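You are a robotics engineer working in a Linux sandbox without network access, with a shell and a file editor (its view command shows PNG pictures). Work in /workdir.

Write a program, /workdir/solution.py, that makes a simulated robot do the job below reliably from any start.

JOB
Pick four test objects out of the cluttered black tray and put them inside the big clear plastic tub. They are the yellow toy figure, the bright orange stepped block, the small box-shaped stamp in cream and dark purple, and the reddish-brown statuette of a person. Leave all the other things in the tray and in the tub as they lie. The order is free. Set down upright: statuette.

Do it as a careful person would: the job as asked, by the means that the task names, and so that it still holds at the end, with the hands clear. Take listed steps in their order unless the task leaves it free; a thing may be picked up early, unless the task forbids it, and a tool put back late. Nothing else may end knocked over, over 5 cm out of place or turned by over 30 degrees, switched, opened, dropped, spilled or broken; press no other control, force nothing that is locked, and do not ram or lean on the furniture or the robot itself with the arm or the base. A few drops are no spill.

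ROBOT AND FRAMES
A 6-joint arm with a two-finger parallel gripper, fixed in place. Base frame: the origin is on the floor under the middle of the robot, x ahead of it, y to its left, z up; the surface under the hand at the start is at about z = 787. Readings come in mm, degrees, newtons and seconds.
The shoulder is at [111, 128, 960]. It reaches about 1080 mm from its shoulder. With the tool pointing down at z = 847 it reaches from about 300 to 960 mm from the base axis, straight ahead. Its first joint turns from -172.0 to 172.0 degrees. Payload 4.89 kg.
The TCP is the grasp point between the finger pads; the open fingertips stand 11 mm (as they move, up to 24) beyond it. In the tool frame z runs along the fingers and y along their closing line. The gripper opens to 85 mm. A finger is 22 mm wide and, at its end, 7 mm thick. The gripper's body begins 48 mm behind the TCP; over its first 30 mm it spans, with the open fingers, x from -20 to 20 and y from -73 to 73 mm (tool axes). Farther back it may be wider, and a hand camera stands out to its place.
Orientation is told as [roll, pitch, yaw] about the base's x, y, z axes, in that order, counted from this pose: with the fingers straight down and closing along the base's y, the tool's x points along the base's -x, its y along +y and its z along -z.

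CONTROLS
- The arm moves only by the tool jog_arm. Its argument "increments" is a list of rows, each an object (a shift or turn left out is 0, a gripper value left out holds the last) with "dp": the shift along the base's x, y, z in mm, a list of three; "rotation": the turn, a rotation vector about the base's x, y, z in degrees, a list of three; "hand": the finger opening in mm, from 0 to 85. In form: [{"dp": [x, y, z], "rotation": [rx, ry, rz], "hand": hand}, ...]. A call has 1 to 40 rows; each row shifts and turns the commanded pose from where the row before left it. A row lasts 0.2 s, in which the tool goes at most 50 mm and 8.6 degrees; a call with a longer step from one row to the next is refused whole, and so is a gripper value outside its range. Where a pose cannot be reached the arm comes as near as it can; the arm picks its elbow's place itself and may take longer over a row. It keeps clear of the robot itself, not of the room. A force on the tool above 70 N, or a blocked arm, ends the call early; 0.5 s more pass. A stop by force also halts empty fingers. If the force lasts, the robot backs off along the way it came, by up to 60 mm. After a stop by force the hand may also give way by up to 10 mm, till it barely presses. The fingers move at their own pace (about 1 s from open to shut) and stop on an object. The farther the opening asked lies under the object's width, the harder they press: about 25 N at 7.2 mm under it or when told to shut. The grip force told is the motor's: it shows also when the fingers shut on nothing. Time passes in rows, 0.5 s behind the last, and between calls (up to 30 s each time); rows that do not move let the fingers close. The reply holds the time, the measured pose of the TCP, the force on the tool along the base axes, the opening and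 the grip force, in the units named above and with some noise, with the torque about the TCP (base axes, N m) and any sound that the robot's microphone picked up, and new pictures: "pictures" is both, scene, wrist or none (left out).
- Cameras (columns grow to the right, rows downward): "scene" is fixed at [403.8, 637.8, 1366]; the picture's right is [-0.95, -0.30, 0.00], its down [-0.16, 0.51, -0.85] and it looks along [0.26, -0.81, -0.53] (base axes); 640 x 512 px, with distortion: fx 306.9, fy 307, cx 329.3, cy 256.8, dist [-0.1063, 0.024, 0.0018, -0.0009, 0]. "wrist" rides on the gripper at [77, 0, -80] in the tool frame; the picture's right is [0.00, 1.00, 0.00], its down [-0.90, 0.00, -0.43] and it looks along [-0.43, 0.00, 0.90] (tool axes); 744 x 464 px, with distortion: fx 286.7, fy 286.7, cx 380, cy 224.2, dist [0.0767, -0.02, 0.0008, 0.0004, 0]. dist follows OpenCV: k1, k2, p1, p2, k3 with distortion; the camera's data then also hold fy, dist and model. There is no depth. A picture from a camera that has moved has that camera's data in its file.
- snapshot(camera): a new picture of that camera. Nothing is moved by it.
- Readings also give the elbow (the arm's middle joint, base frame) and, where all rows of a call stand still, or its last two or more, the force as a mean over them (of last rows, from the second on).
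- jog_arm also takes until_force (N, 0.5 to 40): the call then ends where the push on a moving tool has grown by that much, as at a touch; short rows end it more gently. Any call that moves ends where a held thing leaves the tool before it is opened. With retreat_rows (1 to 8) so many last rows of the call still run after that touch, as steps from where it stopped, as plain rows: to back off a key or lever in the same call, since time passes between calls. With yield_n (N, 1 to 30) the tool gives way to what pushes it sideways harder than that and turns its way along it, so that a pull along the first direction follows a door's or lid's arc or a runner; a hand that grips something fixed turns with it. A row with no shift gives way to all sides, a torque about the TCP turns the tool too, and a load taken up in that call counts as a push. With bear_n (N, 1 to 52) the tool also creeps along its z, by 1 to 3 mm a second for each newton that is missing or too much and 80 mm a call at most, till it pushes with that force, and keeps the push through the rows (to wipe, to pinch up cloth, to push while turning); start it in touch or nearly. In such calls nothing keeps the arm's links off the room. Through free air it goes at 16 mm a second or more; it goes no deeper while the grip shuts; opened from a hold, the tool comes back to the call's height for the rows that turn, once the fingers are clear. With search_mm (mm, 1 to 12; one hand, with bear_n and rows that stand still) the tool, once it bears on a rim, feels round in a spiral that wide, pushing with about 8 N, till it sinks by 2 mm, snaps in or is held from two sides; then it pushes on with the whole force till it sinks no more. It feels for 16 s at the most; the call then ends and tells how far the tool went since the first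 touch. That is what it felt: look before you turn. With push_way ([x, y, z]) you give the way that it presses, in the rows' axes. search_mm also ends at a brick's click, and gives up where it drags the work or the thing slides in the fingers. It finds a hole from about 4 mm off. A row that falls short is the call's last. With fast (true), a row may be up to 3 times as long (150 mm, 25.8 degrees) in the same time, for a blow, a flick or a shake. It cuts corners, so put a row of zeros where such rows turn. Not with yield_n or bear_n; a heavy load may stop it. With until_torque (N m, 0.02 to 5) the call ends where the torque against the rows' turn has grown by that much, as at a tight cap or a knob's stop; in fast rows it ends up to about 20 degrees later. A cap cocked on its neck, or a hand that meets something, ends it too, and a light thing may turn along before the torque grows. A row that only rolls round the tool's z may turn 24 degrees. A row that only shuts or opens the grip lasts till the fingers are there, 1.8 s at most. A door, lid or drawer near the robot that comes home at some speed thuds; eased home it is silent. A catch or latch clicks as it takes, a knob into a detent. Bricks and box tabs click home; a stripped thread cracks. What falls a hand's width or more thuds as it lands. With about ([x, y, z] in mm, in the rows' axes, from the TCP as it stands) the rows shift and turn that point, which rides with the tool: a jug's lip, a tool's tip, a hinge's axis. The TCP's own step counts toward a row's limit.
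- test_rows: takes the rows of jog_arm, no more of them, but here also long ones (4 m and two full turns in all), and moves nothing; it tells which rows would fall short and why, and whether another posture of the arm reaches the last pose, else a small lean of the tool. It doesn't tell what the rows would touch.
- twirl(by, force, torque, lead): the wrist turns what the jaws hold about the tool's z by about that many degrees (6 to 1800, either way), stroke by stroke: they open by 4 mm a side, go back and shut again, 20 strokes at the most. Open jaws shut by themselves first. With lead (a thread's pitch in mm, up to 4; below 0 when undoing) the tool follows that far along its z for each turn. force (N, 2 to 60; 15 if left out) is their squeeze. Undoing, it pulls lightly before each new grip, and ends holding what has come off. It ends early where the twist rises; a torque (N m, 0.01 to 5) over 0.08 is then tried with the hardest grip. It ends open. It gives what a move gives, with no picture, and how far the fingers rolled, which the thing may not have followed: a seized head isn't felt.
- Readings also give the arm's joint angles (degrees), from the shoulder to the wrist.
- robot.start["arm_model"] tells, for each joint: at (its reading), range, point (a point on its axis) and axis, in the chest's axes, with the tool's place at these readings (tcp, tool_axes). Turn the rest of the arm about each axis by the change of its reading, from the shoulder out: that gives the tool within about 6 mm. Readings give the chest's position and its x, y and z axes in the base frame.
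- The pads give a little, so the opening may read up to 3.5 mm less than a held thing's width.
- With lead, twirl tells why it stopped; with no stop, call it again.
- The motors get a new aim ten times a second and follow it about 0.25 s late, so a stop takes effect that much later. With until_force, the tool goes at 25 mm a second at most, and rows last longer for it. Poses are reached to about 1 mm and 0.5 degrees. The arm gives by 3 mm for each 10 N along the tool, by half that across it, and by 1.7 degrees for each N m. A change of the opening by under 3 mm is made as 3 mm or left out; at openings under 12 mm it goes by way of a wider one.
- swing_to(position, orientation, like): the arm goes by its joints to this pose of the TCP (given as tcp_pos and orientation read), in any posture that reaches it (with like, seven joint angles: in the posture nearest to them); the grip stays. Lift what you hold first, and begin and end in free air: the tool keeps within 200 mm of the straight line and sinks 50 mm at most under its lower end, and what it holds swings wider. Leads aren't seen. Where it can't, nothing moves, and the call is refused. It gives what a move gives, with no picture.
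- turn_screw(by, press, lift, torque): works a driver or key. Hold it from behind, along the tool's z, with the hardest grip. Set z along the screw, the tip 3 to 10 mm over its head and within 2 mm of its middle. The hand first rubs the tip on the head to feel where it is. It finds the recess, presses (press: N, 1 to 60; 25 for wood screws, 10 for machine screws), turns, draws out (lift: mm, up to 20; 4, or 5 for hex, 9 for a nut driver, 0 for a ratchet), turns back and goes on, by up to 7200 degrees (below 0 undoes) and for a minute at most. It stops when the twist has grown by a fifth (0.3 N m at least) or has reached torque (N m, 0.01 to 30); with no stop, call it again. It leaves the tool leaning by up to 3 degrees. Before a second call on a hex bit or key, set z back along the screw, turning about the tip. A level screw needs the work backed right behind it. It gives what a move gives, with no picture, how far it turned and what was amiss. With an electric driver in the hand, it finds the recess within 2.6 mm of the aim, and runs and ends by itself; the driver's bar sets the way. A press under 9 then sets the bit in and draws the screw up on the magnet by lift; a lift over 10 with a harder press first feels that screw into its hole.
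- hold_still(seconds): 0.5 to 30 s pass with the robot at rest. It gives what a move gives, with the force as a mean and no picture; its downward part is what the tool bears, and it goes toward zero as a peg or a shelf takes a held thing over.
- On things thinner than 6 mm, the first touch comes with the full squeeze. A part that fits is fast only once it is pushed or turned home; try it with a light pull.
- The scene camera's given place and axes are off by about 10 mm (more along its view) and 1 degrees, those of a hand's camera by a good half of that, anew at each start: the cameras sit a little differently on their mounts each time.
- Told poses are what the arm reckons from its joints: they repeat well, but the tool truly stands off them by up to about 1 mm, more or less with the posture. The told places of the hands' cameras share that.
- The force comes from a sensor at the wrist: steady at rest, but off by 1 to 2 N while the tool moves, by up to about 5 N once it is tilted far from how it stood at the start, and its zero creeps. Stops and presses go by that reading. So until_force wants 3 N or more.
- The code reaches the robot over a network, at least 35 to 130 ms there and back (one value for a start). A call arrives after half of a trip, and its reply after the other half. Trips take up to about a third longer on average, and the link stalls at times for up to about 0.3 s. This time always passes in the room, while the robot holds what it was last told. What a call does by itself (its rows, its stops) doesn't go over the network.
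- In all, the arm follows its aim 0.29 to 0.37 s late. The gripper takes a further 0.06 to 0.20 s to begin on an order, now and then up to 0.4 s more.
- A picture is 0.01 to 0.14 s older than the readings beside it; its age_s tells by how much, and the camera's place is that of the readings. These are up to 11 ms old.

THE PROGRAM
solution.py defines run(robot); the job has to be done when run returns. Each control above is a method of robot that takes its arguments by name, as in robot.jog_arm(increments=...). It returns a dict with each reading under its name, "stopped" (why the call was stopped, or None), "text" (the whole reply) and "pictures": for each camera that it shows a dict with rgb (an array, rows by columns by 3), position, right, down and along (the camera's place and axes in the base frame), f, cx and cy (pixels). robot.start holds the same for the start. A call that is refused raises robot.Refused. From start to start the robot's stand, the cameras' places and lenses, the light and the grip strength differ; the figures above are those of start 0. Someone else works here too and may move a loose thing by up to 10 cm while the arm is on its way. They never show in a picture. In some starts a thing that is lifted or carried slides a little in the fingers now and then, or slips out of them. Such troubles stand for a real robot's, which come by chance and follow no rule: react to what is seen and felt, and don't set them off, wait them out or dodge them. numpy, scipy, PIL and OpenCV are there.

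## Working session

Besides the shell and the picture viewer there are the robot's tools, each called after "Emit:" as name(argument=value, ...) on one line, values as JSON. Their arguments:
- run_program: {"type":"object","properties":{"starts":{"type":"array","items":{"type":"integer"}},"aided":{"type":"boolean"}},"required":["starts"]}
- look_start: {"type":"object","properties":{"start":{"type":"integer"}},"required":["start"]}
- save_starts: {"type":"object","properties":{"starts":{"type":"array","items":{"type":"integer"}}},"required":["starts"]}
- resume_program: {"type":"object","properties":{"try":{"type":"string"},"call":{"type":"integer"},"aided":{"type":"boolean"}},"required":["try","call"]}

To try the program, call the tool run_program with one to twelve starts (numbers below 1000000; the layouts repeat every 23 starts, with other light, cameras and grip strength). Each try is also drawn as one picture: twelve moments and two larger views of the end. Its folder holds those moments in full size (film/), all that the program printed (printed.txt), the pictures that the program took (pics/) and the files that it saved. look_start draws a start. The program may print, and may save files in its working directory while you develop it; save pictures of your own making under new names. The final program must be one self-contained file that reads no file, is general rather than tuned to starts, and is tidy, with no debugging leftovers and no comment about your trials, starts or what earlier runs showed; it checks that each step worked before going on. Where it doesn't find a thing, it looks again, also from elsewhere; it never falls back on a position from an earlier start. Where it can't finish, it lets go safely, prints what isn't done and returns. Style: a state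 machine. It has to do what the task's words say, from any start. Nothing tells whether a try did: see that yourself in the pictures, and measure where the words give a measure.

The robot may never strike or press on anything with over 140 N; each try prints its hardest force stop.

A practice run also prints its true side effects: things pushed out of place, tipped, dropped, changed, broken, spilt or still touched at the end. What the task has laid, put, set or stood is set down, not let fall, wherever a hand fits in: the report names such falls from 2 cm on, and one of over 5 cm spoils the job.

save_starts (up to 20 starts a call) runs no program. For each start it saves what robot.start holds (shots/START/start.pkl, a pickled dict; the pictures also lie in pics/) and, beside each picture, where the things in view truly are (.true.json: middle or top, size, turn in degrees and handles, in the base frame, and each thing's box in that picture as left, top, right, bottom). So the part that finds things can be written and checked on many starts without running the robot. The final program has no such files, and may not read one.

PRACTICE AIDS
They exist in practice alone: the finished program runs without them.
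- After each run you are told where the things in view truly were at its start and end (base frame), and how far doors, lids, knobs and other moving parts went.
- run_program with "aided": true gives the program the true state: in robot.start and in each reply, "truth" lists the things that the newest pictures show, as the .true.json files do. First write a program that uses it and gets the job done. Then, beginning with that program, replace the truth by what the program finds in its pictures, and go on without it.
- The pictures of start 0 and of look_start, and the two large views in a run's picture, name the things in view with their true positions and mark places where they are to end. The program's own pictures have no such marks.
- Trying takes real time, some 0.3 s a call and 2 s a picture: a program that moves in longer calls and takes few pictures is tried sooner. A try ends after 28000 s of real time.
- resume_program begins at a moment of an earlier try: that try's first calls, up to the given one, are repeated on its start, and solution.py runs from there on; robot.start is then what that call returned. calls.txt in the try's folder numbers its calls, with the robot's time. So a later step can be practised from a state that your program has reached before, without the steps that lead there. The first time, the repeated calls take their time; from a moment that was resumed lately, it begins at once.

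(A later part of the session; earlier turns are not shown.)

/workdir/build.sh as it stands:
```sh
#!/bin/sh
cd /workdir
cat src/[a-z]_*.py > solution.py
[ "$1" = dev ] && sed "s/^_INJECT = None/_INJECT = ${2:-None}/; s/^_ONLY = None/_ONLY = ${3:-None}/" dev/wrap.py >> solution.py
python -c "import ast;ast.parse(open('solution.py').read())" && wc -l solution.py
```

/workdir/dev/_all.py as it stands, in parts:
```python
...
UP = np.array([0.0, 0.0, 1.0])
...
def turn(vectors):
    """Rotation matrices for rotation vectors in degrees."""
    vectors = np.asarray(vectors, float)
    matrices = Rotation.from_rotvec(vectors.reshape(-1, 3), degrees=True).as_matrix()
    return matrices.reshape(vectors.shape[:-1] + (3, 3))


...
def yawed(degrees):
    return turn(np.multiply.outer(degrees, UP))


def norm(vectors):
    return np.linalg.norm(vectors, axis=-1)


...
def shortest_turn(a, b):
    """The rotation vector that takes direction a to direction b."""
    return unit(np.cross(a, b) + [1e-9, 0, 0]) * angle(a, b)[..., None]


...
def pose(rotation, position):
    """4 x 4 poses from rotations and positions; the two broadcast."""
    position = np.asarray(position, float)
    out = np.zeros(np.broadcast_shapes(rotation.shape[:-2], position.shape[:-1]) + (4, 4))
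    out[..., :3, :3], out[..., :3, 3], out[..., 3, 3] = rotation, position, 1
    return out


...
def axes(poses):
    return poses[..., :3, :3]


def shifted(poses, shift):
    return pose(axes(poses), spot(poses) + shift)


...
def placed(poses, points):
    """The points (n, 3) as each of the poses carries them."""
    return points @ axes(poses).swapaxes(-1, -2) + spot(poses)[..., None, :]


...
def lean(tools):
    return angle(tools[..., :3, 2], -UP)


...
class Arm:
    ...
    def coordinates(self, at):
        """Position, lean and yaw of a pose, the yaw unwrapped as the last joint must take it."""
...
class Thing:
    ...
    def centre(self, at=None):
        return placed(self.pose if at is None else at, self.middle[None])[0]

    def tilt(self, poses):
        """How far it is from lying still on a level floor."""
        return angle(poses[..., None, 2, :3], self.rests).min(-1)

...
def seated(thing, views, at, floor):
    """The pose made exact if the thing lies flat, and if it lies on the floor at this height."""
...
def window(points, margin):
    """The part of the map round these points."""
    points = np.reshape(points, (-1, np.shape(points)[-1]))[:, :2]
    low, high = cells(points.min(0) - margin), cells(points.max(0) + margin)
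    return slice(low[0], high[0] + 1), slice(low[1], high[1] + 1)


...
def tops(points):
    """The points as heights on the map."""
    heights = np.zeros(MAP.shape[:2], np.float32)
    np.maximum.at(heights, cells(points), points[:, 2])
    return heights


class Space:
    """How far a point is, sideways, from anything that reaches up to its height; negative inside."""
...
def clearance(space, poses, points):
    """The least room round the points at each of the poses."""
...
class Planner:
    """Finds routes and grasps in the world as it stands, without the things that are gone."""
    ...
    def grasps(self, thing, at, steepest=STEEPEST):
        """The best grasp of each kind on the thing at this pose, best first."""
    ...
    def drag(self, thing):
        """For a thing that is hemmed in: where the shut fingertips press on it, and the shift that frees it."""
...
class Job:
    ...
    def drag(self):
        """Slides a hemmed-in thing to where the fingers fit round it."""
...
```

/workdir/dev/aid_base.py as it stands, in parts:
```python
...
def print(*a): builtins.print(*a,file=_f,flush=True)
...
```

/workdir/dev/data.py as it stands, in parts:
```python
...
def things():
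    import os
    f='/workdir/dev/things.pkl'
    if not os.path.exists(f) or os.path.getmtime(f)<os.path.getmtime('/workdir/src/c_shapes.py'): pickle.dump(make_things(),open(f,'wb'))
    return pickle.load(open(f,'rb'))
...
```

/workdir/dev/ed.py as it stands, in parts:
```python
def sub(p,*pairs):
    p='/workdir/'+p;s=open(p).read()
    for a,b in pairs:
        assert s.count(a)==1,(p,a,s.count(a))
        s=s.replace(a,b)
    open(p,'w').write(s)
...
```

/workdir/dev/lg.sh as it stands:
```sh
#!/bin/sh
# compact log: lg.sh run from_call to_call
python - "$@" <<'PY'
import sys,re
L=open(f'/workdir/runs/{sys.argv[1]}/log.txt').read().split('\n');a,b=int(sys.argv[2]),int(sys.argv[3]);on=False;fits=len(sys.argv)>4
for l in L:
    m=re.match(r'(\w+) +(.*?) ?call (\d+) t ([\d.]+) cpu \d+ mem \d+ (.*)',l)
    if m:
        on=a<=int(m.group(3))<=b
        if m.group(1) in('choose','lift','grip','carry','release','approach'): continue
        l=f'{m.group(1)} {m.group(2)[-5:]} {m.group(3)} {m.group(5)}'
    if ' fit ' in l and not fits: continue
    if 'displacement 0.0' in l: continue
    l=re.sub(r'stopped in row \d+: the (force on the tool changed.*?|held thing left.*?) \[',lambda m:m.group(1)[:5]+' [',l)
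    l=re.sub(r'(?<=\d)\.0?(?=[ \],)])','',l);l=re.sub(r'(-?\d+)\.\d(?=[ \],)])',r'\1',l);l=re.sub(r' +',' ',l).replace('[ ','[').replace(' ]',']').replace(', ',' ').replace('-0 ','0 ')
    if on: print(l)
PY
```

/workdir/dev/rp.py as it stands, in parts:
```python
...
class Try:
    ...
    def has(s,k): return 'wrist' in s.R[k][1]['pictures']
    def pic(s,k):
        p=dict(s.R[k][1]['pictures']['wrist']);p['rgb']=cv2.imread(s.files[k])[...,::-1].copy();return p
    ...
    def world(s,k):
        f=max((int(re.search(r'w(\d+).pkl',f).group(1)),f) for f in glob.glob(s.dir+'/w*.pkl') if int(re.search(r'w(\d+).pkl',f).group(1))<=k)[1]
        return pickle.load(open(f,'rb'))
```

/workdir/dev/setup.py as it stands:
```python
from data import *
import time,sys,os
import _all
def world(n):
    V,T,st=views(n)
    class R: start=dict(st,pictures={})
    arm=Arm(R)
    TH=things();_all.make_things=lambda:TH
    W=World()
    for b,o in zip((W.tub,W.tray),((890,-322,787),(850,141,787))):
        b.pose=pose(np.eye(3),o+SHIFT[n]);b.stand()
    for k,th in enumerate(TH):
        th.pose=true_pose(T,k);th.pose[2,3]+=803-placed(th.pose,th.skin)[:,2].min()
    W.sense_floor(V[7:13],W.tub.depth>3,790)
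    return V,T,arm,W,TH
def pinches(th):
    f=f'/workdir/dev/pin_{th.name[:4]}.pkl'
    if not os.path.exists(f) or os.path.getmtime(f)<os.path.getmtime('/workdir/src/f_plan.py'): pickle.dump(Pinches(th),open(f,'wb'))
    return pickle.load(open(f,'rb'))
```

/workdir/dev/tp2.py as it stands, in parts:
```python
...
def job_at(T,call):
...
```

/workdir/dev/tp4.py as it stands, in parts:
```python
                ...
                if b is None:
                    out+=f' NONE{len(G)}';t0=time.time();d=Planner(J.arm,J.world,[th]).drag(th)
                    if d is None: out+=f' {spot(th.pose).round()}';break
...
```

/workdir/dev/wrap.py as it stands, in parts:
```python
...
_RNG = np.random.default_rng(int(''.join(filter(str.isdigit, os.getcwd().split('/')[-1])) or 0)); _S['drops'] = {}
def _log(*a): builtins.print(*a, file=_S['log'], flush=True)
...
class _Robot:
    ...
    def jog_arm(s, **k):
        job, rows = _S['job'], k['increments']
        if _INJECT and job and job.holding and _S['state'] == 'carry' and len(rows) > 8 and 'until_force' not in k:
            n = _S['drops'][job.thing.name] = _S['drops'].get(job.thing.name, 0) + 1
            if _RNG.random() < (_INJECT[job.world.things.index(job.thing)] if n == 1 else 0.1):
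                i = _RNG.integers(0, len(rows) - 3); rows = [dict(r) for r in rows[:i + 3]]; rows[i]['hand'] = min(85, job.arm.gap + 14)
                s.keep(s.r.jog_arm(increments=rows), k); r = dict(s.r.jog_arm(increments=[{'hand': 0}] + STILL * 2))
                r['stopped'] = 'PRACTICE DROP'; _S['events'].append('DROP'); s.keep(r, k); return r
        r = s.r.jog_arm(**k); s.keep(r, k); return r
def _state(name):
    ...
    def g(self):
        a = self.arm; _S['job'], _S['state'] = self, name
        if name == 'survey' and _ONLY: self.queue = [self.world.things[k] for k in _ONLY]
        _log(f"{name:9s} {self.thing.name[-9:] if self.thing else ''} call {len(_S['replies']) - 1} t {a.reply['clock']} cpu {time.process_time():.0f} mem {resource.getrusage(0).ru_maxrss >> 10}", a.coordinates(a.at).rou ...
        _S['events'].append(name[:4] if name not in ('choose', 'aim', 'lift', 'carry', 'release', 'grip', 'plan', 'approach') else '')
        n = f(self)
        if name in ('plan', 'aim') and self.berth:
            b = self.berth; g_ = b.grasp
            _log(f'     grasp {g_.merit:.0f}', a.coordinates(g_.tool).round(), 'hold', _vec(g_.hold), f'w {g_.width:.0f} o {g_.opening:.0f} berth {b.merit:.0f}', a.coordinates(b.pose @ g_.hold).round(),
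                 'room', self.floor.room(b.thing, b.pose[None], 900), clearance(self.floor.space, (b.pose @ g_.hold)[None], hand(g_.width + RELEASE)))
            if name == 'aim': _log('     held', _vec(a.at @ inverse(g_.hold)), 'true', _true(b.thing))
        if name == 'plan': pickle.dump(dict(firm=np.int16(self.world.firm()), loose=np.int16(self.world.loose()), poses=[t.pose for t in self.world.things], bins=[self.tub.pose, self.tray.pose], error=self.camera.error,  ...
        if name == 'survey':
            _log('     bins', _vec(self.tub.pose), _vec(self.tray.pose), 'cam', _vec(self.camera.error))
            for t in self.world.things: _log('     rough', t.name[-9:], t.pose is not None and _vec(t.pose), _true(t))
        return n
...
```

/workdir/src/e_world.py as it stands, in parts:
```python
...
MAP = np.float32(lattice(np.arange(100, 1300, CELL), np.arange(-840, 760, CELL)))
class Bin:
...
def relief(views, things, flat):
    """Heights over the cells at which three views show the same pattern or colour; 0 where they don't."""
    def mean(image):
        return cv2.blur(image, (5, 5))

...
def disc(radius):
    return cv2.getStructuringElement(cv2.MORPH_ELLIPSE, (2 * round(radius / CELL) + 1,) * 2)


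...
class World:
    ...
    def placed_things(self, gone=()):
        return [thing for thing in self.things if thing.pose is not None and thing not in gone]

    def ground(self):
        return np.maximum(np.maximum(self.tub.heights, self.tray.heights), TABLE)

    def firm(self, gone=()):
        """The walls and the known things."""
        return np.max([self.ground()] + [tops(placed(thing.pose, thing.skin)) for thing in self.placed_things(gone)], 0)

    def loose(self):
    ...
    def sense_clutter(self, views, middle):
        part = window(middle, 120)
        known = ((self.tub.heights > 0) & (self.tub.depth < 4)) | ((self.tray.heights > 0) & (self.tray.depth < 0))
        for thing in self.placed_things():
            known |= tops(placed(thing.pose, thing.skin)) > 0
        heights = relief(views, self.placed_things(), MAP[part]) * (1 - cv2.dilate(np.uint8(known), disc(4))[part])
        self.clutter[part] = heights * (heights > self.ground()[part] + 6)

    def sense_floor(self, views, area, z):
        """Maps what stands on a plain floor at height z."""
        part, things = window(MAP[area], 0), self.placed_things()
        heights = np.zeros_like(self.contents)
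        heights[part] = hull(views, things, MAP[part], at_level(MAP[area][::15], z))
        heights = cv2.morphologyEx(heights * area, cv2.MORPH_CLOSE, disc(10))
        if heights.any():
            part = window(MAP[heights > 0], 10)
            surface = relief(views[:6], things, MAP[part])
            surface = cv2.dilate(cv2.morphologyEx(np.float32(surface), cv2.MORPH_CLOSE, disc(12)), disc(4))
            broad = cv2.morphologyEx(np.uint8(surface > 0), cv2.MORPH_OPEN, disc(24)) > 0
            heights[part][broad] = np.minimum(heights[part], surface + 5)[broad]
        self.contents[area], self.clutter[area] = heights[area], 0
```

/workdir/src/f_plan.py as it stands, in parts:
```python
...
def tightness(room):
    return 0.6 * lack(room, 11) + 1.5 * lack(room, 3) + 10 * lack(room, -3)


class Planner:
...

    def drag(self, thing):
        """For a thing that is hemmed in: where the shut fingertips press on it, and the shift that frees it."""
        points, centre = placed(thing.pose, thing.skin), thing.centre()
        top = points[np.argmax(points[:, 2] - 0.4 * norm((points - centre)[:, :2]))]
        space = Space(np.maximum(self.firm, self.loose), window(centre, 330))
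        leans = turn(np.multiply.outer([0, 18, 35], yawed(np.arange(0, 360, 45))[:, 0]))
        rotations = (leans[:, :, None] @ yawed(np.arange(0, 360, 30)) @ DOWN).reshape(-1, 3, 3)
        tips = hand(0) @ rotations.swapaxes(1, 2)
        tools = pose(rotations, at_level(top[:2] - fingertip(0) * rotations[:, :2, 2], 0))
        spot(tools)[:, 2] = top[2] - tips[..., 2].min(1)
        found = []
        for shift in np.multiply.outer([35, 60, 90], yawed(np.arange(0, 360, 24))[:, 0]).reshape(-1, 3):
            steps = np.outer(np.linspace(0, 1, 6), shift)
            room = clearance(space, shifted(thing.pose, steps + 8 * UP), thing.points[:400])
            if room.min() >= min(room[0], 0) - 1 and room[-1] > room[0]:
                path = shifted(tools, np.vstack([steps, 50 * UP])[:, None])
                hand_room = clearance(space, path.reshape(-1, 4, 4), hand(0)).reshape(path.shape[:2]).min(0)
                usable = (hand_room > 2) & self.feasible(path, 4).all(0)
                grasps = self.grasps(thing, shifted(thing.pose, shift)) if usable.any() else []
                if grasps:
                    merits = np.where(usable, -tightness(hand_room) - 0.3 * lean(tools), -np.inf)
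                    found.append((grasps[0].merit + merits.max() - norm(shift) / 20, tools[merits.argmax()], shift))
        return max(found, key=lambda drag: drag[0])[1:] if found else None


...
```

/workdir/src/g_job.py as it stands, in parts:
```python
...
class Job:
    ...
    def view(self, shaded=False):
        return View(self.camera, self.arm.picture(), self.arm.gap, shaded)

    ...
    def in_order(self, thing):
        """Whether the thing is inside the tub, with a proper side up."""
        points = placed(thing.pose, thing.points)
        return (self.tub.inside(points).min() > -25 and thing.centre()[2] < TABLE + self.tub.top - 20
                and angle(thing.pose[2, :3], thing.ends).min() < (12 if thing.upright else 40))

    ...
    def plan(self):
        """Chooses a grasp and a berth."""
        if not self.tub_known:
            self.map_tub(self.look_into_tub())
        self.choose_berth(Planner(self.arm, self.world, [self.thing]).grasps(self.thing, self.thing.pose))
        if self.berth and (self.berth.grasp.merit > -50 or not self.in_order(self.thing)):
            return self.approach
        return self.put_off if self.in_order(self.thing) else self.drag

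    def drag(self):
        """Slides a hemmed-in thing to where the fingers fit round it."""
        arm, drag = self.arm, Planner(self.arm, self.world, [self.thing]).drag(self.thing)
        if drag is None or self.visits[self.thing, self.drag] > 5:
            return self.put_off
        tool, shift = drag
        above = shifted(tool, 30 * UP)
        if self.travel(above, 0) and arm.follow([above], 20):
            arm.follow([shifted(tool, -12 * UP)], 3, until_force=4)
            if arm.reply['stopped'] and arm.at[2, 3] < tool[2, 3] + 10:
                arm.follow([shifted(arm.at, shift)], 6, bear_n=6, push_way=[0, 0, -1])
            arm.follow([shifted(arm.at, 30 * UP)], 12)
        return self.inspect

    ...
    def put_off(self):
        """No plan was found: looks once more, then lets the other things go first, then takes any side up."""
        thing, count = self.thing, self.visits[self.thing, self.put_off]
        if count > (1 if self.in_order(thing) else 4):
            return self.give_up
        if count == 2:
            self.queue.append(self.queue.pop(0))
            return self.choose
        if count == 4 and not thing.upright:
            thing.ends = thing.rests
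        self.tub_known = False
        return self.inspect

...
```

```bash
cd /workdir/dev && ./lg.sh 017_start42 75 235 | grep -v "^ *\[" | grep -v "^set_down\|^ stop.*force" | cut -c1-170
```

```text
aim igure 75 [689 138 944 0 0 -3] gap 75.9
 grasp 4 [689 138 944 0 0 -3] hold [-29 0 -4 0 -178 0] w 75 o 85 berth -4 [701 -413 806 1 -1 -146] room [1] [11]
 held [717 136 949 0 -1 -3] true ([719 135 947] -94 0)
 stop 76 held [626 -345 973] [0 0 0] gap 13.1
aim igure 78 [626 -345 1013 1 -1 -128] gap 0.0
 grasp 4 [689 138 944 0 0 -3] hold [-29 0 -4 0 -178 0] w 75 o 85 berth -4 [701 -413 806 1 -1 -146] room [1] [11]
 held [608 -368 1038 0 0 -127] true ([475 -245 808] -24 173)
recover igure 79 [626 -345 1033 1 -1 -128] gap 0.0
inspect igure 80 [626 -345 1073 1 -1 -128] gap 0.0
 located True oy figure [474 -243 810 95 -146 5] true ([475 -245 808] -24 173)
inspect igure 84 [662 -413 967 0 0 100] gap 85.1
 located True oy figure [475 -244 810 94 -146 5] true ([475 -245 808] -24 173)
plan igure 88 [471 -309 966 0 0 50] gap 85.1
 grasp -5 [485 -223 809 22 -10 66] hold [-22 0 -1 0 -30 0] w 74 o 85 berth -15 [379 -281 834 39 -46 -140] room [17] [12]
aim igure 105 [486 -222 971 22 -10 66] gap 74.3
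 grasp -5 [486 -222 971 22 -10 66] hold [-24 0 -1 0 -30 -0] w 74 o 85 berth -15 [379 -280 833 39 -46 -140] room [17] [11]
 held [475 -244 972 94 -146 5] true ([475 -246 971] -24 173)
 stop 106 held [470 -247 976] [0 -1 -0] gap 0.5
 THUD
aim igure 107 [470 -248 996 25 -17 23] gap 0.0
 grasp -5 [486 -222 971 22 -10 66] hold [-24 0 -1 0 -30 -0] w 74 o 85 berth -15 [379 -280 833 39 -46 -140] room [17] [11]
 held [448 -258 1016 40 -166 -22] true ([564 -114 858] -97 91)
recover igure 108 [470 -248 1016 25 -17 23] gap 0.0
inspect igure 109 [470 -248 1056 25 -17 23] gap 0.0
 located True oy figure [568 -114 857 123 -8 123] true ([564 -114 858] -97 91)
inspect igure 113 [472 -321 966 0 0 80] gap 85.1
 located True oy figure [564 -113 857 123 -7 123] true ([564 -114 858] -97 91)
plan igure 117 [560 -135 986 0 0 -140] gap 85.1
 grasp 14 [560 -113 926 0 0 -187] hold [69 0 -5 0 -90 -0] w 31 o 51 berth 12 [376 -221 926 0 0 -220] room [12] [22]
aim igure 123 [560 -112 1093 0 0 -187] gap 31.5
 grasp 14 [560 -112 1093 0 0 -187] hold [68 0 0 0 -92 0] w 31 o 51 berth 12 [380 -225 925 2 2 -220] room [12] [17]
 held [562 -112 1025 120 -6 126] true ([563 -113 1025] -97 90)
aim igure 124 [380 -225 1081 2 2 -219] gap 31.5
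 grasp 14 [380 -225 1081 2 2 -219] hold [68 0 0 0 -92 0] w 31 o 51 berth 12 [380 -225 925 2 2 -220] room [12] [17]
 held [379 -224 1012 104 -37 104] true ([380 -225 1013] -130 87)
inspect igure 130 [381 -226 973 2 1 -219] gap 41.2
 located True oy figure [379 -221 857 104 -37 104] true ([378 -221 858] -130 91)
plan igure 134 [372 -295 985 0 0 50] gap 85.1
 grasp 10 [386 -227 922 38 47 -39] hold [64 0 8 -173 0 46] w 31 o 51 berth 5 [328 -308 817 -26 15 -120] room [59] [14]
aim igure 140 [385 -227 1084 38 46 -39] gap 31.5
 grasp 10 [385 -227 1084 38 46 -39] hold [63 2 12 -174 -1 41] w 31 o 51 berth 5 [326 -308 821 -23 14 -119] room [59] [17]
 held [379 -219 1019 100 -36 106] true ([378 -221 1020] -130 91)
aim igure 141 [326 -308 1019 -23 14 -119] gap 31.5
 grasp 10 [326 -308 1019 -23 14 -119] hold [63 0 10 -173 0 42] w 31 o 51 berth 5 [328 -309 818 -23 15 -120] room [59] [13]
 held [294 -363 1008 0 0 60] true ([295 -362 1006] 151 178)
inspect igure 148 [339 -291 854 -23 15 -120] gap 41.2
 located True oy figure [290 -368 810 -152 -89 -8] true ([291 -368 808] 151 173)
plan igure 153 [309 -435 966 0 0 80] gap 85.1
 grasp -5 [321 -313 817 -21 12 -119] hold [64 0 0 0 -30 0] w 31 o 51 berth -15 [352 -364 921 21 -56 -160] room [59] [59]
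aim igure 159 [320 -313 954 -21 11 -119] gap 31.5
 grasp -5 [320 -313 954 -21 11 -119] hold [64 0 0 0 -30 0] w 31 o 51 berth -15 [353 -365 922 21 -56 -160] room [59] [59]
 held [289 -369 946 -151 -90 -9] true ([291 -368 944] 152 173)
aim igure 160 [354 -364 970 20 -56 -160] gap 31.5
 grasp -5 [354 -364 970 20 -56 -160] hold [65 1 -1 0 -31 0] w 31 o 51 berth -15 [351 -366 923 20 -55 -161] room [59] [59]
 held [355 -362 904 -116 -20 -116] true ([356 -363 907] 110 90)
inspect igure 166 [314 -378 945 20 -55 -161] gap 41.2
 located True oy figure [353 -363 857 -115 -21 -115] true ([355 -364 858] 110 91)
plan igure 170 [401 -415 981 0 0 100] gap 84.9
 grasp 10 [361 -361 922 -22 56 21] hold [64 0 8 -173 0 46] w 31 o 51 berth -66 [666 -423 820 -2 -30 -3] room [5] [-7]
aim igure 176 [361 -361 975 -22 56 21] gap 31.5
 grasp 10 [361 -361 975 -22 56 21] hold [65 0 8 173 0 -49] w 31 o 51 berth -68 [668 -430 819 -1 -32 -1] room [3] [-7]
 held [352 -363 909 -117 -22 -114] true ([354 -364 911] 110 91)
aim igure 177 [667 -430 969 -1 -31 -1] gap 31.5
 grasp 10 [667 -430 969 -1 -31 -1] hold [65 0 5 -172 0 51] w 31 o 51 berth -65 [670 -427 816 -1 -33 -2] room [3] [-7]
 held [733 -429 961 2 0 179] true ([731 -431 962] 88 2)
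aim igure 183 [670 -427 936 -1 -33 -2] gap 31.5
 grasp 10 [670 -427 936 -1 -33 -2] hold [84 0 14 -172 0 47] w 31 o 51 berth -50 [669 -315 825 -31 1 -90] room [-1] [-5]
 held [755 -430 925 -3 -1 177] true ([734 -430 930] 87 2)
aim igure 185 [669 -315 1000 -31 1 -89] gap 31.5
 grasp 10 [669 -315 1000 -31 1 -89] hold [80 1 10 -169 -1 56] w 31 o 51 berth 3 [428 -362 818 13 34 -199] room [35] [11]
 held [669 -393 981 4 -4 89] true ([668 -377 985] 0 8)
aim igure 186 [428 -363 955 13 34 -199] gap 31.5
 grasp 10 [428 -363 955 13 34 -199] hold [73 1 6 -166 -2 61] w 31 o 51 berth 3 [425 -365 815 23 33 -211] room [26] [17]
 held [358 -339 944 -1 -3 -20] true ([368 -342 945] -109 4)
inspect igure 192 [449 -381 847 23 34 -210] gap 41.2
 located True oy figure [369 -330 808 0 0 -31] true ([370 -331 808] -121 0)
plan igure 197 [349 -394 966 0 0 50] gap 85.1
 grasp 5 [350 -318 808 -8 -13 -211] hold [-22 0 0 178 0 23] w 73 o 85 berth -2 [694 -415 811 -10 12 40] room [3] [11]
aim igure 210 [351 -318 947 -8 -13 -211] gap 73.1
 grasp 5 [351 -318 947 -8 -13 -211] hold [-22 0 0 -178 0 -23] w 73 o 85 berth -2 [695 -415 811 -10 11 40] room [3] [11]
 held [370 -330 946 0 0 -31] true ([371 -331 947] -122 0)
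aim igure 211 [696 -413 972 -10 11 40] gap 73.1
 grasp 5 [696 -413 972 -10 11 40] hold [-22 0 0 -178 0 -23] w 73 o 85 berth -2 [695 -415 811 -10 11 40] room [3] [11]
 held [678 -427 971 0 0 -140] true ([677 -429 971] 129 0)
verify igure 217 [704 -406 854 -10 11 40] gap 82.8
 located True oy figure [676 -428 811 0 0 -140] true ([676 -430 811] 129 0)
FORCED DRAG None
drag igure 222 [700 -490 966 0 0 80] gap 82.8
put_off igure 222 [700 -490 966 0 0 80] gap 82.8
inspect igure 222 [700 -490 966 0 0 80] gap 82.8
 located True oy figure [676 -428 811 0 0 -140] true ([676 -430 811] 129 0)
plan igure 226 [669 -447 967 0 0 -160] gap 82.8
 grasp -39 [695 -413 818 0 0 -141] hold [-24 0 7 0 180 0] w 74 o 85 berth -73 [798 -430 818 0 0 -33] room [-3] [-1]
```

```bash
cd /workdir && ./build.sh dev "(0.7,0.3,0.4,0.6)"
```

```text
1911 solution.py
```

Emit:
run_program(starts=[43,44,45,46,47,48,49], aided=true)

```text
start 43: the program ran to its end; ended at 862 s after 212 calls; force stops 0; side effects: none; picture: runs/018_start43/film.png
truly, at the start (base frame, mm): toy figure middle [718.0, 135.0, 824.0], turned -93.0 degrees; printed step block middle [697.0, 55.0, 840.0], turned -94.0 degrees; self-inking stamp middle [691.0, 4.0, 821.0], turned 89.0 degrees; printed statuette middle [883.0, 294.0, 846.0], turned -90.0 degrees; stamp grip middle [706.0, 3.0, 820.0], slid to -0.0 (shut 0.0, open 11.0)
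truly, at the end (base frame, mm): toy figure middle [868.0, -442.0, 811.0], turned -122.0 degrees; printed step block middle [664.0, -387.0, 807.0], turned -89.0 degrees; self-inking stamp middle [718.0, -434.0, 808.0], turned -4.0 degrees; printed statuette middle [962.0, -384.0, 834.0], turned -101.0 degrees; round tape measure middle [768.0, 91.0, 815.0], turned -90.0 degrees; pipe connector middle [817.0, -20.0, 828.0], turned -90.0 degrees; wall hook pack middle [820.0, 49.0, 821.0], turned -119.0 degrees; picking tray middle [850.0, 141.0, 831.0], turned -90.0 degrees; dish brush middle [831.0, 202.0, 841.0], turned -71.0 degrees; magnet pack middle [803.0, 204.0, 809.0], turned -70.0 degrees
truly, parts that move: stamp grip slides from 0 (shut) to 11 (open) mm: -0 at the start, -0 to -0 on the way, -0 at the end
surv insp DROP reco insp insp insp set_ veri insp set_ veri insp set_ veri insp DROP reco insp insp set_ insp DROP reco insp set_ veri revi fini

start 44: the program ran to its end; ended at 456 s after 114 calls; force stops 0; side effects: none; picture: runs/018_start44/film.png
truly, at the start (base frame, mm): toy figure middle [718.0, 135.0, 824.0], turned -93.0 degrees; printed step block middle [697.0, 55.0, 840.0], turned -94.0 degrees; self-inking stamp middle [691.0, 4.0, 821.0], turned 89.0 degrees; printed statuette middle [883.0, 294.0, 846.0], turned -90.0 degrees; stamp grip middle [706.0, 3.0, 820.0], slid to -0.0 (shut 0.0, open 11.0)
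truly, at the end (base frame, mm): toy figure middle [690.0, -431.0, 813.0], turned 70.0 degrees; printed step block middle [662.0, -359.0, 828.0], turned 66.0 degrees; self-inking stamp middle [817.0, -439.0, 808.0], turned 13.0 degrees; printed statuette middle [655.0, -188.0, 834.0], turned -174.0 degrees; round tape measure middle [768.0, 91.0, 815.0], turned -90.0 degrees; pipe connector middle [817.0, -20.0, 828.0], turned -90.0 degrees; wall hook pack middle [820.0, 49.0, 821.0], turned -119.0 degrees; picking tray middle [850.0, 141.0, 831.0], turned -90.0 degrees; dish brush middle [831.0, 202.0, 841.0], turned -71.0 degrees; magnet pack middle [803.0, 204.0, 809.0], turned -70.0 degrees
truly, parts that move: stamp grip slides from 0 (shut) to 11 (open) mm: -0 at the start, -0 to -0 on the way, -0 at the end
surv insp set_ veri insp set_ veri insp set_ veri insp set_ veri revi fini

start 45: the program ran to its end; ended at 680 s after 170 calls; force stops 0; side effects: orange block was dropped, not set down; picture: runs/018_start45/film.png
truly, at the start (base frame, mm): toy figure middle [718.0, 135.0, 824.0], turned -93.0 degrees; printed step block middle [697.0, 55.0, 840.0], turned -94.0 degrees; self-inking stamp middle [691.0, 4.0, 821.0], turned 89.0 degrees; printed statuette middle [883.0, 294.0, 846.0], turned -90.0 degrees
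truly, at the end (base frame, mm): toy figure middle [676.0, -431.0, 811.0], turned 127.0 degrees; printed step block middle [659.0, -188.0, 810.0], turned -83.0 degrees; self-inking stamp middle [811.0, -432.0, 808.0], turned -152.0 degrees; printed statuette middle [652.0, -333.0, 834.0], turned 0.0 degrees; round tape measure middle [768.0, 91.0, 815.0], turned -90.0 degrees; pipe connector middle [817.0, -20.0, 828.0], turned -90.0 degrees; wall hook pack middle [820.0, 49.0, 821.0], turned -119.0 degrees; picking tray middle [850.0, 141.0, 831.0], turned -90.0 degrees; dish brush middle [831.0, 202.0, 841.0], turned -71.0 degrees; magnet pack middle [803.0, 204.0, 809.0], turned -70.0 degrees
truly, parts that move: stamp grip slides from 0 (shut) to 11 (open) mm: -0 at the start, -0 to -0 on the way, -0 at the end
Not done: the orange stepped block lies in the tub, but could not be set down anew.
surv insp DROP reco insp put_ insp put_ give insp set_ veri insp DROP reco insp insp set_ veri insp DROP reco insp insp set_ veri revi fini

start 46: the program ran to its end; ended at 691 s after 161 calls; force stops 0; side effects: none; picture: runs/018_start46/film.png
truly, at the start (base frame, mm): toy figure middle [768.0, 135.0, 824.0], turned -93.0 degrees; printed step block middle [747.0, 55.0, 840.0], turned -94.0 degrees; self-inking stamp middle [741.0, 4.0, 821.0], turned 89.0 degrees; printed statuette middle [933.0, 294.0, 846.0], turned -90.0 degrees
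truly, at the end (base frame, mm): toy figure middle [731.0, -430.0, 811.0], turned 71.0 degrees; printed step block middle [707.0, -331.0, 807.0], turned 42.0 degrees; self-inking stamp middle [853.0, -445.0, 808.0], turned -2.0 degrees; printed statuette middle [709.0, -190.0, 834.0], turned 32.0 degrees; round tape measure middle [818.0, 91.0, 815.0], turned -90.0 degrees; pipe connector middle [867.0, -20.0, 828.0], turned -90.0 degrees; wall hook pack middle [870.0, 49.0, 821.0], turned -119.0 degrees
truly, parts that move: stamp grip slides from 0 (shut) to 11 (open) mm: -0 at the start, -0 to -0 on the way, -0 at the end
surv insp DROP reco insp set_ set_ veri insp set_ veri insp insp set_ veri insp set_ veri revi fini

start 47: the program ran to its end; ended at 811 s after 207 calls; force stops 0; side effects: none; picture: runs/018_start47/film.png
truly, at the start (base frame, mm): toy figure middle [718.0, 85.0, 824.0], turned -93.0 degrees; printed step block middle [697.0, 5.0, 840.0], turned -94.0 degrees; self-inking stamp middle [691.0, -46.0, 821.0], turned 89.0 degrees; printed statuette middle [883.0, 244.0, 846.0], turned -90.0 degrees
truly, at the end (base frame, mm): toy figure middle [894.0, -482.0, 811.0], turned -101.0 degrees; printed step block middle [678.0, -451.0, 808.0], turned -169.0 degrees; self-inking stamp middle [740.0, -493.0, 808.0], turned 179.0 degrees; printed statuette middle [648.0, -377.0, 834.0], turned 0.0 degrees; round tape measure middle [768.0, 41.0, 815.0], turned -90.0 degrees; wall hook pack middle [820.0, -1.0, 821.0], turned -119.0 degrees; pipe connector middle [817.0, -70.0, 828.0], turned -90.0 degrees; dish brush middle [831.0, 152.0, 841.0], turned -71.0 degrees; magnet pack middle [803.0, 154.0,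 809.0], turned -70.0 degrees; picking tray middle [850.0, 91.0, 831.0], turned -90.0 degrees
truly, parts that move: stamp grip slides from 0 (shut) to 11 (open) mm: -0 at the start, -0 to -0 on the way, -0 at the end
surv insp DROP reco insp insp set_ veri insp set_ veri insp set_ veri insp DROP reco insp insp set_ insp set_ insp set_ veri revi fini

start 48: the program ran to its end; ended at 1335 s after 351 calls; force stops 0; side effects: none; picture: runs/018_start48/film.png
truly, at the start (base frame, mm): toy figure middle [718.0, 135.0, 824.0], turned -93.0 degrees; printed step block middle [697.0, 55.0, 840.0], turned -94.0 degrees; self-inking stamp middle [691.0, 4.0, 821.0], turned 89.0 degrees; printed statuette middle [883.0, 294.0, 846.0], turned -90.0 degrees; stamp grip middle [706.0, 3.0, 820.0], slid to -0.0 (shut 0.0, open 11.0)
truly, at the end (base frame, mm): toy figure middle [960.0, -439.0, 811.0], turned -111.0 degrees; printed step block middle [776.0, -445.0, 807.0], turned 100.0 degrees; self-inking stamp middle [682.0, -380.0, 808.0], turned -86.0 degrees; printed statuette middle [671.0, -192.0, 834.0], turned -165.0 degrees; round tape measure middle [768.0, 91.0, 815.0], turned -90.0 degrees; pipe connector middle [817.0, -20.0, 828.0], turned -90.0 degrees; wall hook pack middle [820.0, 49.0, 821.0], turned -119.0 degrees; picking tray middle [849.0, 141.0, 831.0], turned -90.0 degrees; dish brush middle [831.0, 202.0, 841.0], turned -71.0 degrees; magnet pack middle [803.0, 204.0, 809.0], turned -70.0 degrees
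truly, parts that move: stamp grip slides from 0 (shut) to 11 (open) mm: -0 at the start, -0 to -0 on the way, -0 at the end
surv insp DROP reco insp insp set_ insp set_ veri insp set_ veri insp set_ veri insp DROP reco insp insp insp set_ insp DROP reco insp set_ insp DROP reco insp insp insp insp insp DROP reco insp insp reco insp insp set_ veri revi fini

start 49: the program ran to its end; ended at 503 s after 114 calls; force stops 0; side effects: none; picture: runs/018_start49/film.png
truly, at the start (base frame, mm): toy figure middle [768.0, 136.0, 824.0], turned -93.0 degrees; printed step block middle [747.0, 55.0, 840.0], turned -94.0 degrees; self-inking stamp middle [741.0, 4.0, 821.0], turned 89.0 degrees; printed statuette middle [933.0, 294.0, 846.0], turned -90.0 degrees; stamp grip middle [756.0, 4.0, 820.0], slid to -0.0 (shut 0.0, open 11.0); teether pack middle [833.0, -284.0, 835.0], turned -68.0 degrees
truly, at the end (base frame, mm): toy figure middle [715.0, -425.0, 812.0], turned 139.0 degrees; printed step block middle [710.0, -281.0, 828.0], turned -140.0 degrees; self-inking stamp middle [826.0, -436.0, 808.0], turned -14.0 degrees; printed statuette middle [899.0, -418.0, 834.0], turned -87.0 degrees; round tape measure middle [818.0, 91.0, 815.0], turned -90.0 degrees; pipe connector middle [867.0, -20.0, 828.0], turned -90.0 degrees; wall hook pack middle [870.0, 49.0, 821.0], turned -119.0 degrees
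truly, parts that move: stamp grip slides from 0 (shut) to 11 (open) mm: -0 at the start, -0 to -0 on the way, -0 at the end
surv insp set_ veri insp set_ veri insp set_ veri insp set_ veri revi fini
```

```bash
cd /workdir/dev; ./lg.sh 018_start45 20 50 | cut -c1-170; cat tp2.py | head -24; cat > t.py <<'EOF'
from tp2 import *
T=Try('018_start45')
ks=[k for k in range(28,34) if T.has(k)][:4];print(ks)
im=[T.pic(k)['rgb'][40:404,140:620] for k in ks]
cv2.imwrite('t.png',np.hstack(im)[...,::-1])
EOF
python t.py
```

```text
aim block 23 [704 56 1001 1 15 -5] gap 32.8
 grasp 25 [704 56 1001 1 15 -5] hold [8 0 27 0 -162 1] w 33 o 53 berth 17 [667 -301 855 13 12 -49] room [7] [13]
 held [697 56 973 0 -2 -4] true ([698 56 975] -95 0)
 THUD
 stop 26 PRACTICE DROP [623 -251 1021] [0 0 0] gap 0.0
aim block 27 [624 -251 1042 11 12 -44] gap 0.0
 grasp 25 [704 56 1001 1 15 -5] hold [8 0 27 0 -162 1] w 33 o 53 berth 17 [667 -301 855 13 12 -49] room [7] [13]
 held [618 -245 1034 0 0 -43] true ([659 -188 810] -83 90)
recover block 28 [624 -251 1062 11 12 -44] gap 0.0
inspect block 29 [624 -251 1102 11 12 -44] gap 0.0
 located True ped block [659 -188 818 -53 84 -33] true ([659 -188 810] -83 90)
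plan block 33 [659 -301 966 0 0 100] gap 85.3
put_off block 40 [802 -178 1004 1 5 -10] gap 85.3
inspect block 40 [802 -178 1004 1 5 -10] gap 85.3
 located True ped block [659 -187 811 -54 76 -43] true ([659 -188 810] -83 90)
plan block 44 [639 -259 968 0 0 50] gap 85.3
"offline: plan for fallen things at random places"
from rp import *
import time,os
from setup import pinches
def job_at(T,call):
    w=T.world(call);J=Job.__new__(Job);J.arm=Arm(types.SimpleNamespace(start=T.R[0][1]))
    W=J.world=World.__new__(World);W.tub,W.tray=make_bins();W.things=things()
    for b,p in zip((W.tub,W.tray),w['bins']): b.pose=p;b.stand()
    J.tub,J.tray=W.tub,W.tray
    if len(w['loose'])==550: w['loose']=np.pad(w['loose'],((50,0),(20,0)))[:,:800]
    W.contents=np.float32(w['loose']*(W.tub.depth>0));W.clutter=np.float32(w['loose']*(W.tub.depth<=0))
    for t,p in zip(W.things,w['poses']): t.pose=p;t.pinches=pinches(t)
    J.holding=False;J.table_known=J.tub_known=True;J.camera=T.cam
    return J
if __name__=='__main__':
    T=Try(sys.argv[1]);k=int(sys.argv[2]);zone=sys.argv[3];rng=np.random.default_rng(int(sys.argv[5]) if len(sys.argv)>5 else 0)
    calls=[int(re.search(r'call (\d+)',l).group(1)) for l in T.log if l.startswith('plan') and ['block','figure','stamp','statuette'][k] in l]
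    J=job_at(T,calls[0]);W=J.world;th=J.thing=W.things[k];J.queue=W.things[k:]
    area={'tub':(W.tub.depth>10)&(MAP[...,0]<950),'tray':(W.tray.depth>10)&(MAP[...,0]<W.tray.pose[0,3]-90),'table':(W.tub.depth<-50)&(W.tray.depth<-50)&(MAP[...,0]<620)&(MAP[...,0]>400)&(abs(MAP[...,1]+100)<400)}[zone]
    z={'tub':790,'tray':803,'table':787}[zone]
    F=Floor(Planner(J.arm,W,[th]),area,z,4)
    for i in range(int(sys.argv[4])):
        r=int(os.environ.get("R",rng.integers(1 if k==3 else 0,len(th.rests))));P=F.resting(th,th.rests[r]);P=P[F.room(th,P,600)>0];th.pose=P[rng.integers(len(P))]
        th.stops=[];out=f'rest {r} at {spot(th.pose).round()}'
[30, 31, 32, 33]
```

View /workdir/dev/t.png

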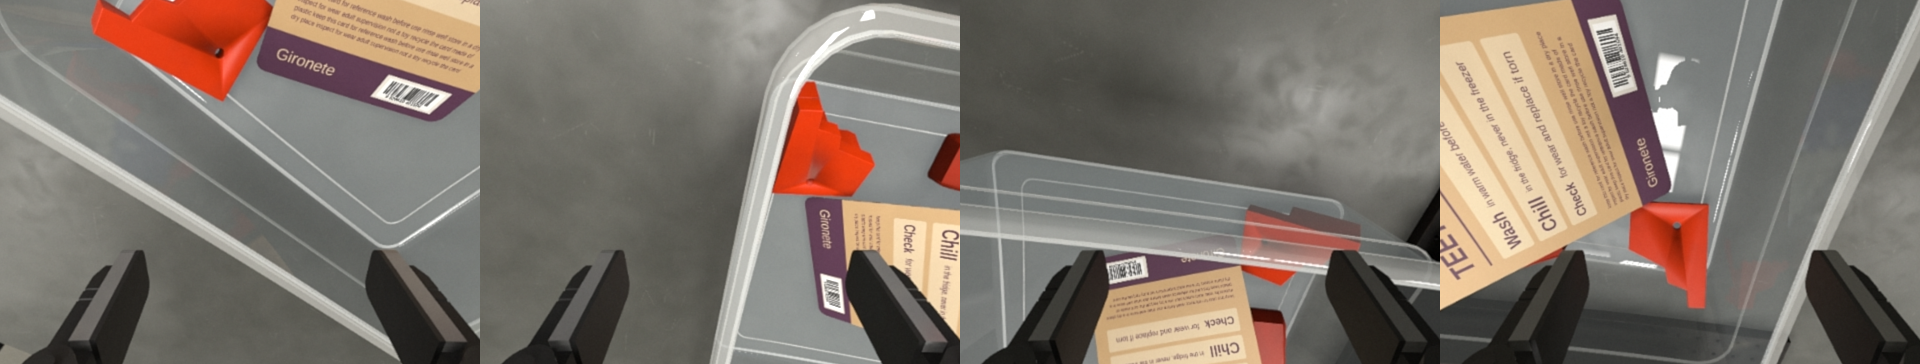

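```bash
cd /workdir/dev && cat > t.py <<'EOF'
from tp2 import *
T=Try('018_start45')
for call in (40,44):
    J=job_at(T,call);th=J.thing=J.world.things[0];J.queue=J.world.things
    P=Planner(J.arm,J.world,[th]);print(vec(th.pose),len(P.grasps(th,th.pose)));t0=time.time();d=P.drag(th)
    print(d and (J.arm.coordinates(d[0]),d[1],[g.merit for g in P.grasps(th,shifted(th.pose,d[1]))[:2]]),time.time()-t0)
EOF
python t.py; (timeout 550 python tp4.py 018_start44 02 tub 14 > o1.txt &  timeout 550 python tp4.py 018_start49 13 tub 14 > o2.txt; wait); cat o1.txt o2.txt
```

```text
[ -53.93   84.37  -33.22  659.24 -188.93  818.1 ] 0
None 0.7234199047088623
[ -53.93   84.37  -33.22  659.24 -188.93  818.1 ] 0
None 0.7296895980834961
0 tub r3 25/20 11/4 23/21 | r1 0/-3 | r1 6/6 | r0 24/24 | r1 -8/-12 | r1 -22/-27 | r1 6/5 | r3 NONE0 drag90 l0 12s 27/25 -13/-23 29/17 | r1 6/4 | r1 -12/-17 | r1 -10/-23 | r2 15/15 | r2 -14/-16 | r1 -17/-20
2 tub r4 33/31 | r2 -19/-32 | r0 NONE0 [ 660. -176.  808.] | r0 NONE0 drag35 l18 3s 8/1 | r1 19/12 | r3 5/-1 | r2 32/24 | r5 32/26 29/15 | r3 36/32 | r2 27/18 | r0 13/5 | r3 -23/-27 | r1 -10/-17 | r2 NONE0 drag35 l0 8s 26/23
1 tub r1 -81/-89 -5/-14 10/-16 | r1 -20/-25 -5/-14 10/-16 | r0 -38/-50 | r0 -11/-15 | r0 -25/-33 | r1 -33/-44 10/-16 | r1 -17/-19 -5/-14 10/-16 | r1 5/2 -5/-14 10/-16 | r1 -1/-6 -5/-14 10/-16 | r1 -39/-42 -5/-14 10/-16 | r0 -21/-28 | r1 4/1 -5/-14 10/-16 | r0 -16/-24 | r1 -13/-24 10/-16
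3 tub r4 0/-7 3/-24 | r3 28/21 5/-16 | r2 -39/-47 11/-4 | r1 -61/-71 6/-10 | r1 7/1 6/-11 | r3 -5/-11 5/-16 | r3 7/0 5/-16 | r4 27/19 3/-25 | r3 28/22 5/-16 | r3 20/12 5/-16 | r2 -14/-22 11/-4 | r3 -4/-11 5/-16 | r2 22/16 11/-4 | r3 -14/-22 5/-16
```

```bash
cd /workdir/dev && cat > t.py <<'EOF'
from tp2 import *
T=Try('018_start45')
J=job_at(T,40);th=J.thing=J.world.things[0];J.queue=J.world.things
print(th.tilt(th.pose),th.pose[2,:3])
P=Planner(J.arm,J.world,[th]);centre=th.centre()
space = Space(np.maximum(P.firm, P.loose), window(centre, 330))
for a in range(0,360,24):
    out=[]
    for d in (20,35,60):
        shift=d*yawed(a)[0];steps=np.outer(np.linspace(0,1,6),shift)
        room=clearance(space,shifted(th.pose,steps+8*UP),th.points[:400]);G=P.grasps(th,shifted(th.pose,shift)) if room.min()>-14 else []
        out.append((room.astype(int).tolist(),G and round(G[0].merit)))
    print(yawed(a)[0][:2],out)
part=window(centre,130);H=np.maximum(P.firm,P.loose)[part];im=cv2.applyColorMap(np.uint8(np.clip((H-787)*1.8,0,255)),cv2.COLORMAP_JET)
im[(tops(placed(th.pose,th.skin))[part]>0)&(np.indices(H.shape).sum(0)%2==0)]=255
cv2.imwrite('t.png',cv2.resize(im,None,fx=4,fy=4,interpolation=0))
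EOF
python t.py
```

```text
35.739227943383185 [-0.57 -0.81 -0.14]
[1. 0.] [([-39, -41, -42, -42, -42, -42], []), ([-39, -42, -42, -41, -41, -43], []), ([-39, -42, -42, -43, -42, -42], [])]
[ 0.91 -0.41] [([-39, -40, -42, -44, -45, -46], []), ([-39, -42, -44, -45, -46, -45], []), ([-39, -44, -44, -45, -51, -57], [])]
[ 0.67 -0.74] [([-39, -41, -43, -44, -46, -45], []), ([-39, -43, -44, -46, -44, -46], []), ([-39, -44, -46, -42, -46, -47], [])]
[ 0.31 -0.95] [([-39, -40, -42, -40, -41, -40], []), ([-39, -42, -42, -40, -40, -33], []), ([-39, -40, -39, -33, -36, -34], [])]
[-0.1  -0.99] [([-39, -38, -38, -36, -36, -34], []), ([-39, -39, -36, -33, -33, -30], []), ([-39, -36, -33, -29, -22, -15], [])]
[-0.5  -0.87] [([-39, -37, -36, -34, -32, -33], []), ([-39, -36, -34, -33, -33, -33], []), ([-39, -34, -33, -33, -23, -13], [])]
[-0.81 -0.59] [([-39, -37, -35, -33, -33, -33], []), ([-39, -35, -33, -33, -33, -33], []), ([-39, -33, -33, -33, -25, -17], [])]
[-0.98 -0.21] [([-39, -38, -34, -33, -33, -33], []), ([-39, -35, -33, -33, -32, -33], []), ([-39, -33, -33, -33, -31, -20], [])]
[-0.98  0.21] [([-39, -37, -35, -33, -33, -33], []), ([-39, -35, -33, -33, -33, -33], []), ([-39, -33, -33, -33, -31, -24], [])]
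[-0.81  0.59] [([-39, -36, -36, -34, -33, -33], []), ([-39, -36, -33, -33, -33, -33], []), ([-39, -34, -33, -33, -33, -26], [])]
[-0.5   0.87] [([-39, -38, -35, -33, -33, -33], []), ([-39, -35, -33, -33, -33, -33], []), ([-39, -33, -33, -33, -26, -21], [])]
[-0.1   0.99] [([-39, -37, -33, -33, -33, -33], []), ([-39, -35, -33, -33, -33, -31], []), ([-39, -33, -33, -31, -23, -19], [])]
[0.31 0.95] [([-39, -37, -36, -33, -33, -33], []), ([-39, -36, -33, -33, -33, -33], []), ([-39, -33, -33, -33, -26, -17], [])]
[0.67 0.74] [([-39, -39, -36, -35, -33, -33], []), ([-39, -37, -33, -33, -33, -33], []), ([-39, -35, -33, -33, -33, -22], [])]
[0.91 0.41] [([-39, -39, -40, -39, -38, -37], []), ([-39, -40, -39, -36, -33, -33], []), ([-39, -39, -35, -33, -30, -28], [])]
```

View /workdir/dev/t.png

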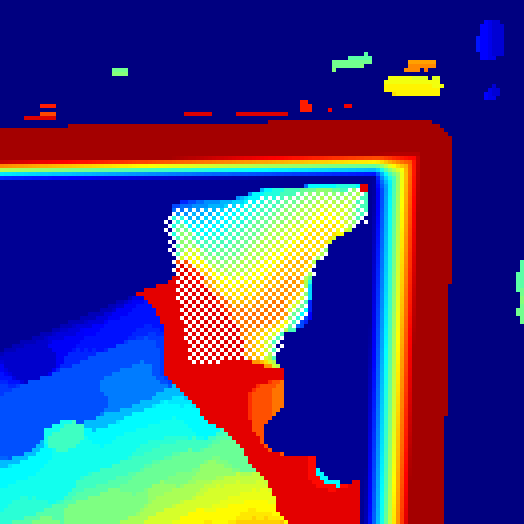

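```bash
cd /workdir/dev && python - <<'EOF'
from ed import *
sub('src/e_world.py',('''        heights = cv2.morphologyEx(heights * area, cv2.MORPH_CLOSE, disc(10))
''','''        screened = cv2.dilate(np.uint8(self.known() > 0), disc(30)) > 0
        heights = np.where(screened, np.minimum(heights, self.contents), heights)
        heights = cv2.morphologyEx(heights * area, cv2.MORPH_CLOSE, disc(10))
'''),
('''        """Maps what stands on a plain floor at height z."""
''','''        """Maps what stands on a plain floor at height z; where the known things screen it, nothing is added."""
'''),
('''    def firm(self, gone=()):
        """The walls and the known things."""
        return np.max([self.ground()] + [tops(placed(thing.pose, thing.skin)) for thing in self.placed_things(gone)], 0)
''','''    def known(self, gone=()):
        return tops(np.vstack([np.zeros((1, 3))] + [placed(thing.pose, thing.skin) for thing in self.placed_things(gone)]))

    def firm(self, gone=()):
        """The walls and the known things."""
        return np.maximum(self.ground(), self.known(gone))
'''),
('''        known = ((self.tub.heights > 0) & (self.tub.depth < 4)) | ((self.tray.heights > 0) & (self.tray.depth < 0))
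        for thing in self.placed_things():
            known |= tops(placed(thing.pose, thing.skin)) > 0
        heights = relief(views, self.placed_things(), MAP[part]) * (1 - cv2.dilate(np.uint8(known), disc(4))[part])
''','''        walls = ((self.tub.heights > 0) & (self.tub.depth < 4)) | ((self.tray.heights > 0) & (self.tray.depth < 0))
        unknown = 1 - cv2.dilate(np.uint8(walls | (self.known() > 0)), disc(4))
        heights = relief(views, self.placed_things(), MAP[part]) * unknown[part]
'''))
sub('src/f_plan.py',('''    def drag(self, thing):
        """For a thing that is hemmed in: where the shut fingertips press on it, and the shift that frees it."""
''','''    def drag(self, thing, least):
        """For a thing that is hemmed in: where the shut fingertips press on it, and the shift after which
        there is a grasp of more than the least merit; None if there is no such shift."""
'''),
('np.multiply.outer([35, 60, 90], yawed(np.arange(0, 360, 24))[:, 0])','np.multiply.outer([20, 35, 60, 90], yawed(np.arange(0, 360, 20))[:, 0])'),
('''            if room.min() >= min(room[0], 0) - 1 and room[-1] > room[0]:
''','''            if room.min() >= min(room[0], 0) - 4:
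'''),
('''                if grasps:
                    merits = np.where(usable, -tightness(hand_room) - 0.3 * lean(tools), -np.inf)
                    found.append((grasps[0].merit + merits.max() - norm(shift) / 20, tools[merits.argmax()], shift))
''','''                if grasps and grasps[0].merit > least:
                    merits = np.where(usable, -tightness(hand_room) - 0.3 * lean(tools), -np.inf)
                    merit = grasps[0].merit + merits.max() - tightness(room[1:]).mean() - norm(shift) / 20
                    found.append((merit, tools[merits.argmax()], shift))
'''))
sub('src/g_job.py',('''        if self.berth and (self.berth.grasp.merit > -50 or not self.in_order(self.thing)):
            return self.approach
        return self.put_off if self.in_order(self.thing) else self.drag
''','''        return self.approach if self.berth and self.berth.grasp.merit > -45 else self.drag
'''),
('''        arm, drag = self.arm, Planner(self.arm, self.world, [self.thing]).drag(self.thing)
        if drag is None or self.visits[self.thing, self.drag] > 5:
            return self.put_off
''','''        arm, least = self.arm, self.berth.grasp.merit + 25 if self.berth else -np.inf
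        drag = self.visits[self.thing, self.drag] < 8 and Planner(arm, self.world, [self.thing]).drag(self.thing, least)
        if not drag:
            return self.approach if self.berth else self.put_off
'''),
('''        if count > (1 if self.in_order(thing) else 4):
''','''        if count > 4:
'''))
sub('dev/wrap.py',("i = _RNG.integers(0, len(rows) - 3);","i = _RNG.integers(max(len(rows) - 8, 0) if len(_INJECT) > 4 else 0, len(rows) - 3);"),
("        n = f(self)\n","        t0 = time.process_time(); n = f(self)\n        if name == 'drag': _log('     drag ->', n.__name__, f'{time.process_time() - t0:.0f}s')\n"))
sub('dev/tp4.py',("d=Planner(J.arm,J.world,[th]).drag(th)","d=Planner(J.arm,J.world,[th]).drag(th,-np.inf)"))
EOF
cat > t.py <<'EOF'
from tp2 import *
T=Try('018_start45')
J=job_at(T,19);W=J.world;th=J.thing=W.things[0];J.queue=W.things
V=[T.view(k) for k in range(34,41)]
for P0 in (T.world(40)['poses'][0],T.world(44)['poses'][0]):
    th.pose=P0;W.sense_floor(V,W.tub.depth>3,790)
    P=Planner(J.arm,W,[th]);print(vec(th.pose),th.tilt(th.pose),len(P.grasps(th,th.pose)));t0=time.time();d=P.drag(th,-np.inf)
    print(d and (J.arm.coordinates(d[0]),d[1],[g.merit for g in P.grasps(th,shifted(th.pose,d[1]))[:2]]),time.time()-t0)
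P0=seated(th,[],P0,790) if 0 else P0
th.pose=pose(axes(P0)@turn(shortest_turn(th.rests[2],P0[2,:3])),[659,-188,807]);d=P.drag(th,-np.inf);print(len(P.grasps(th,th.pose)),d and (J.arm.coordinates(d[0]),d[1]))
EOF
grep -n "^plan" ../runs/018_start45/log.txt | head -3; python t.py
```

```text
19:plan      ped block call 17 t 95.0 cpu 44 mem 540 [ 689.   21.  984.    0.   -0. -159.] gap 85.3
40:plan      ped block call 33 t 156.9 cpu 59 mem 540 [ 659. -301.  966.    0.    0.  100.] gap 85.3
47:plan      ped block call 44 t 208.6 cpu 71 mem 540 [ 639. -259.  968.   -0.   -0.   50.] gap 85.3
[ -53.93   84.37  -33.22  659.24 -188.93  818.1 ] 35.739227943383185 0
(array([ 632.6 , -170.58,  887.98,   18.  ,    0.  ,    0.  ]), array([10.  , 17.32,  0.  ]), [np.float64(-31.48193193801373), np.float64(-31.48193193801373)]) 12.004202127456665
[ -53.93   84.37  -33.22  659.24 -188.93  818.1 ] 35.739227943383185 0
(array([ 632.6 , -170.58,  887.98,   18.  ,    0.  ,    0.  ]), array([10.  , 17.32,  0.  ]), [np.float64(-31.48193193801373), np.float64(-31.48193193801373)]) 11.746053218841553
1 None
```

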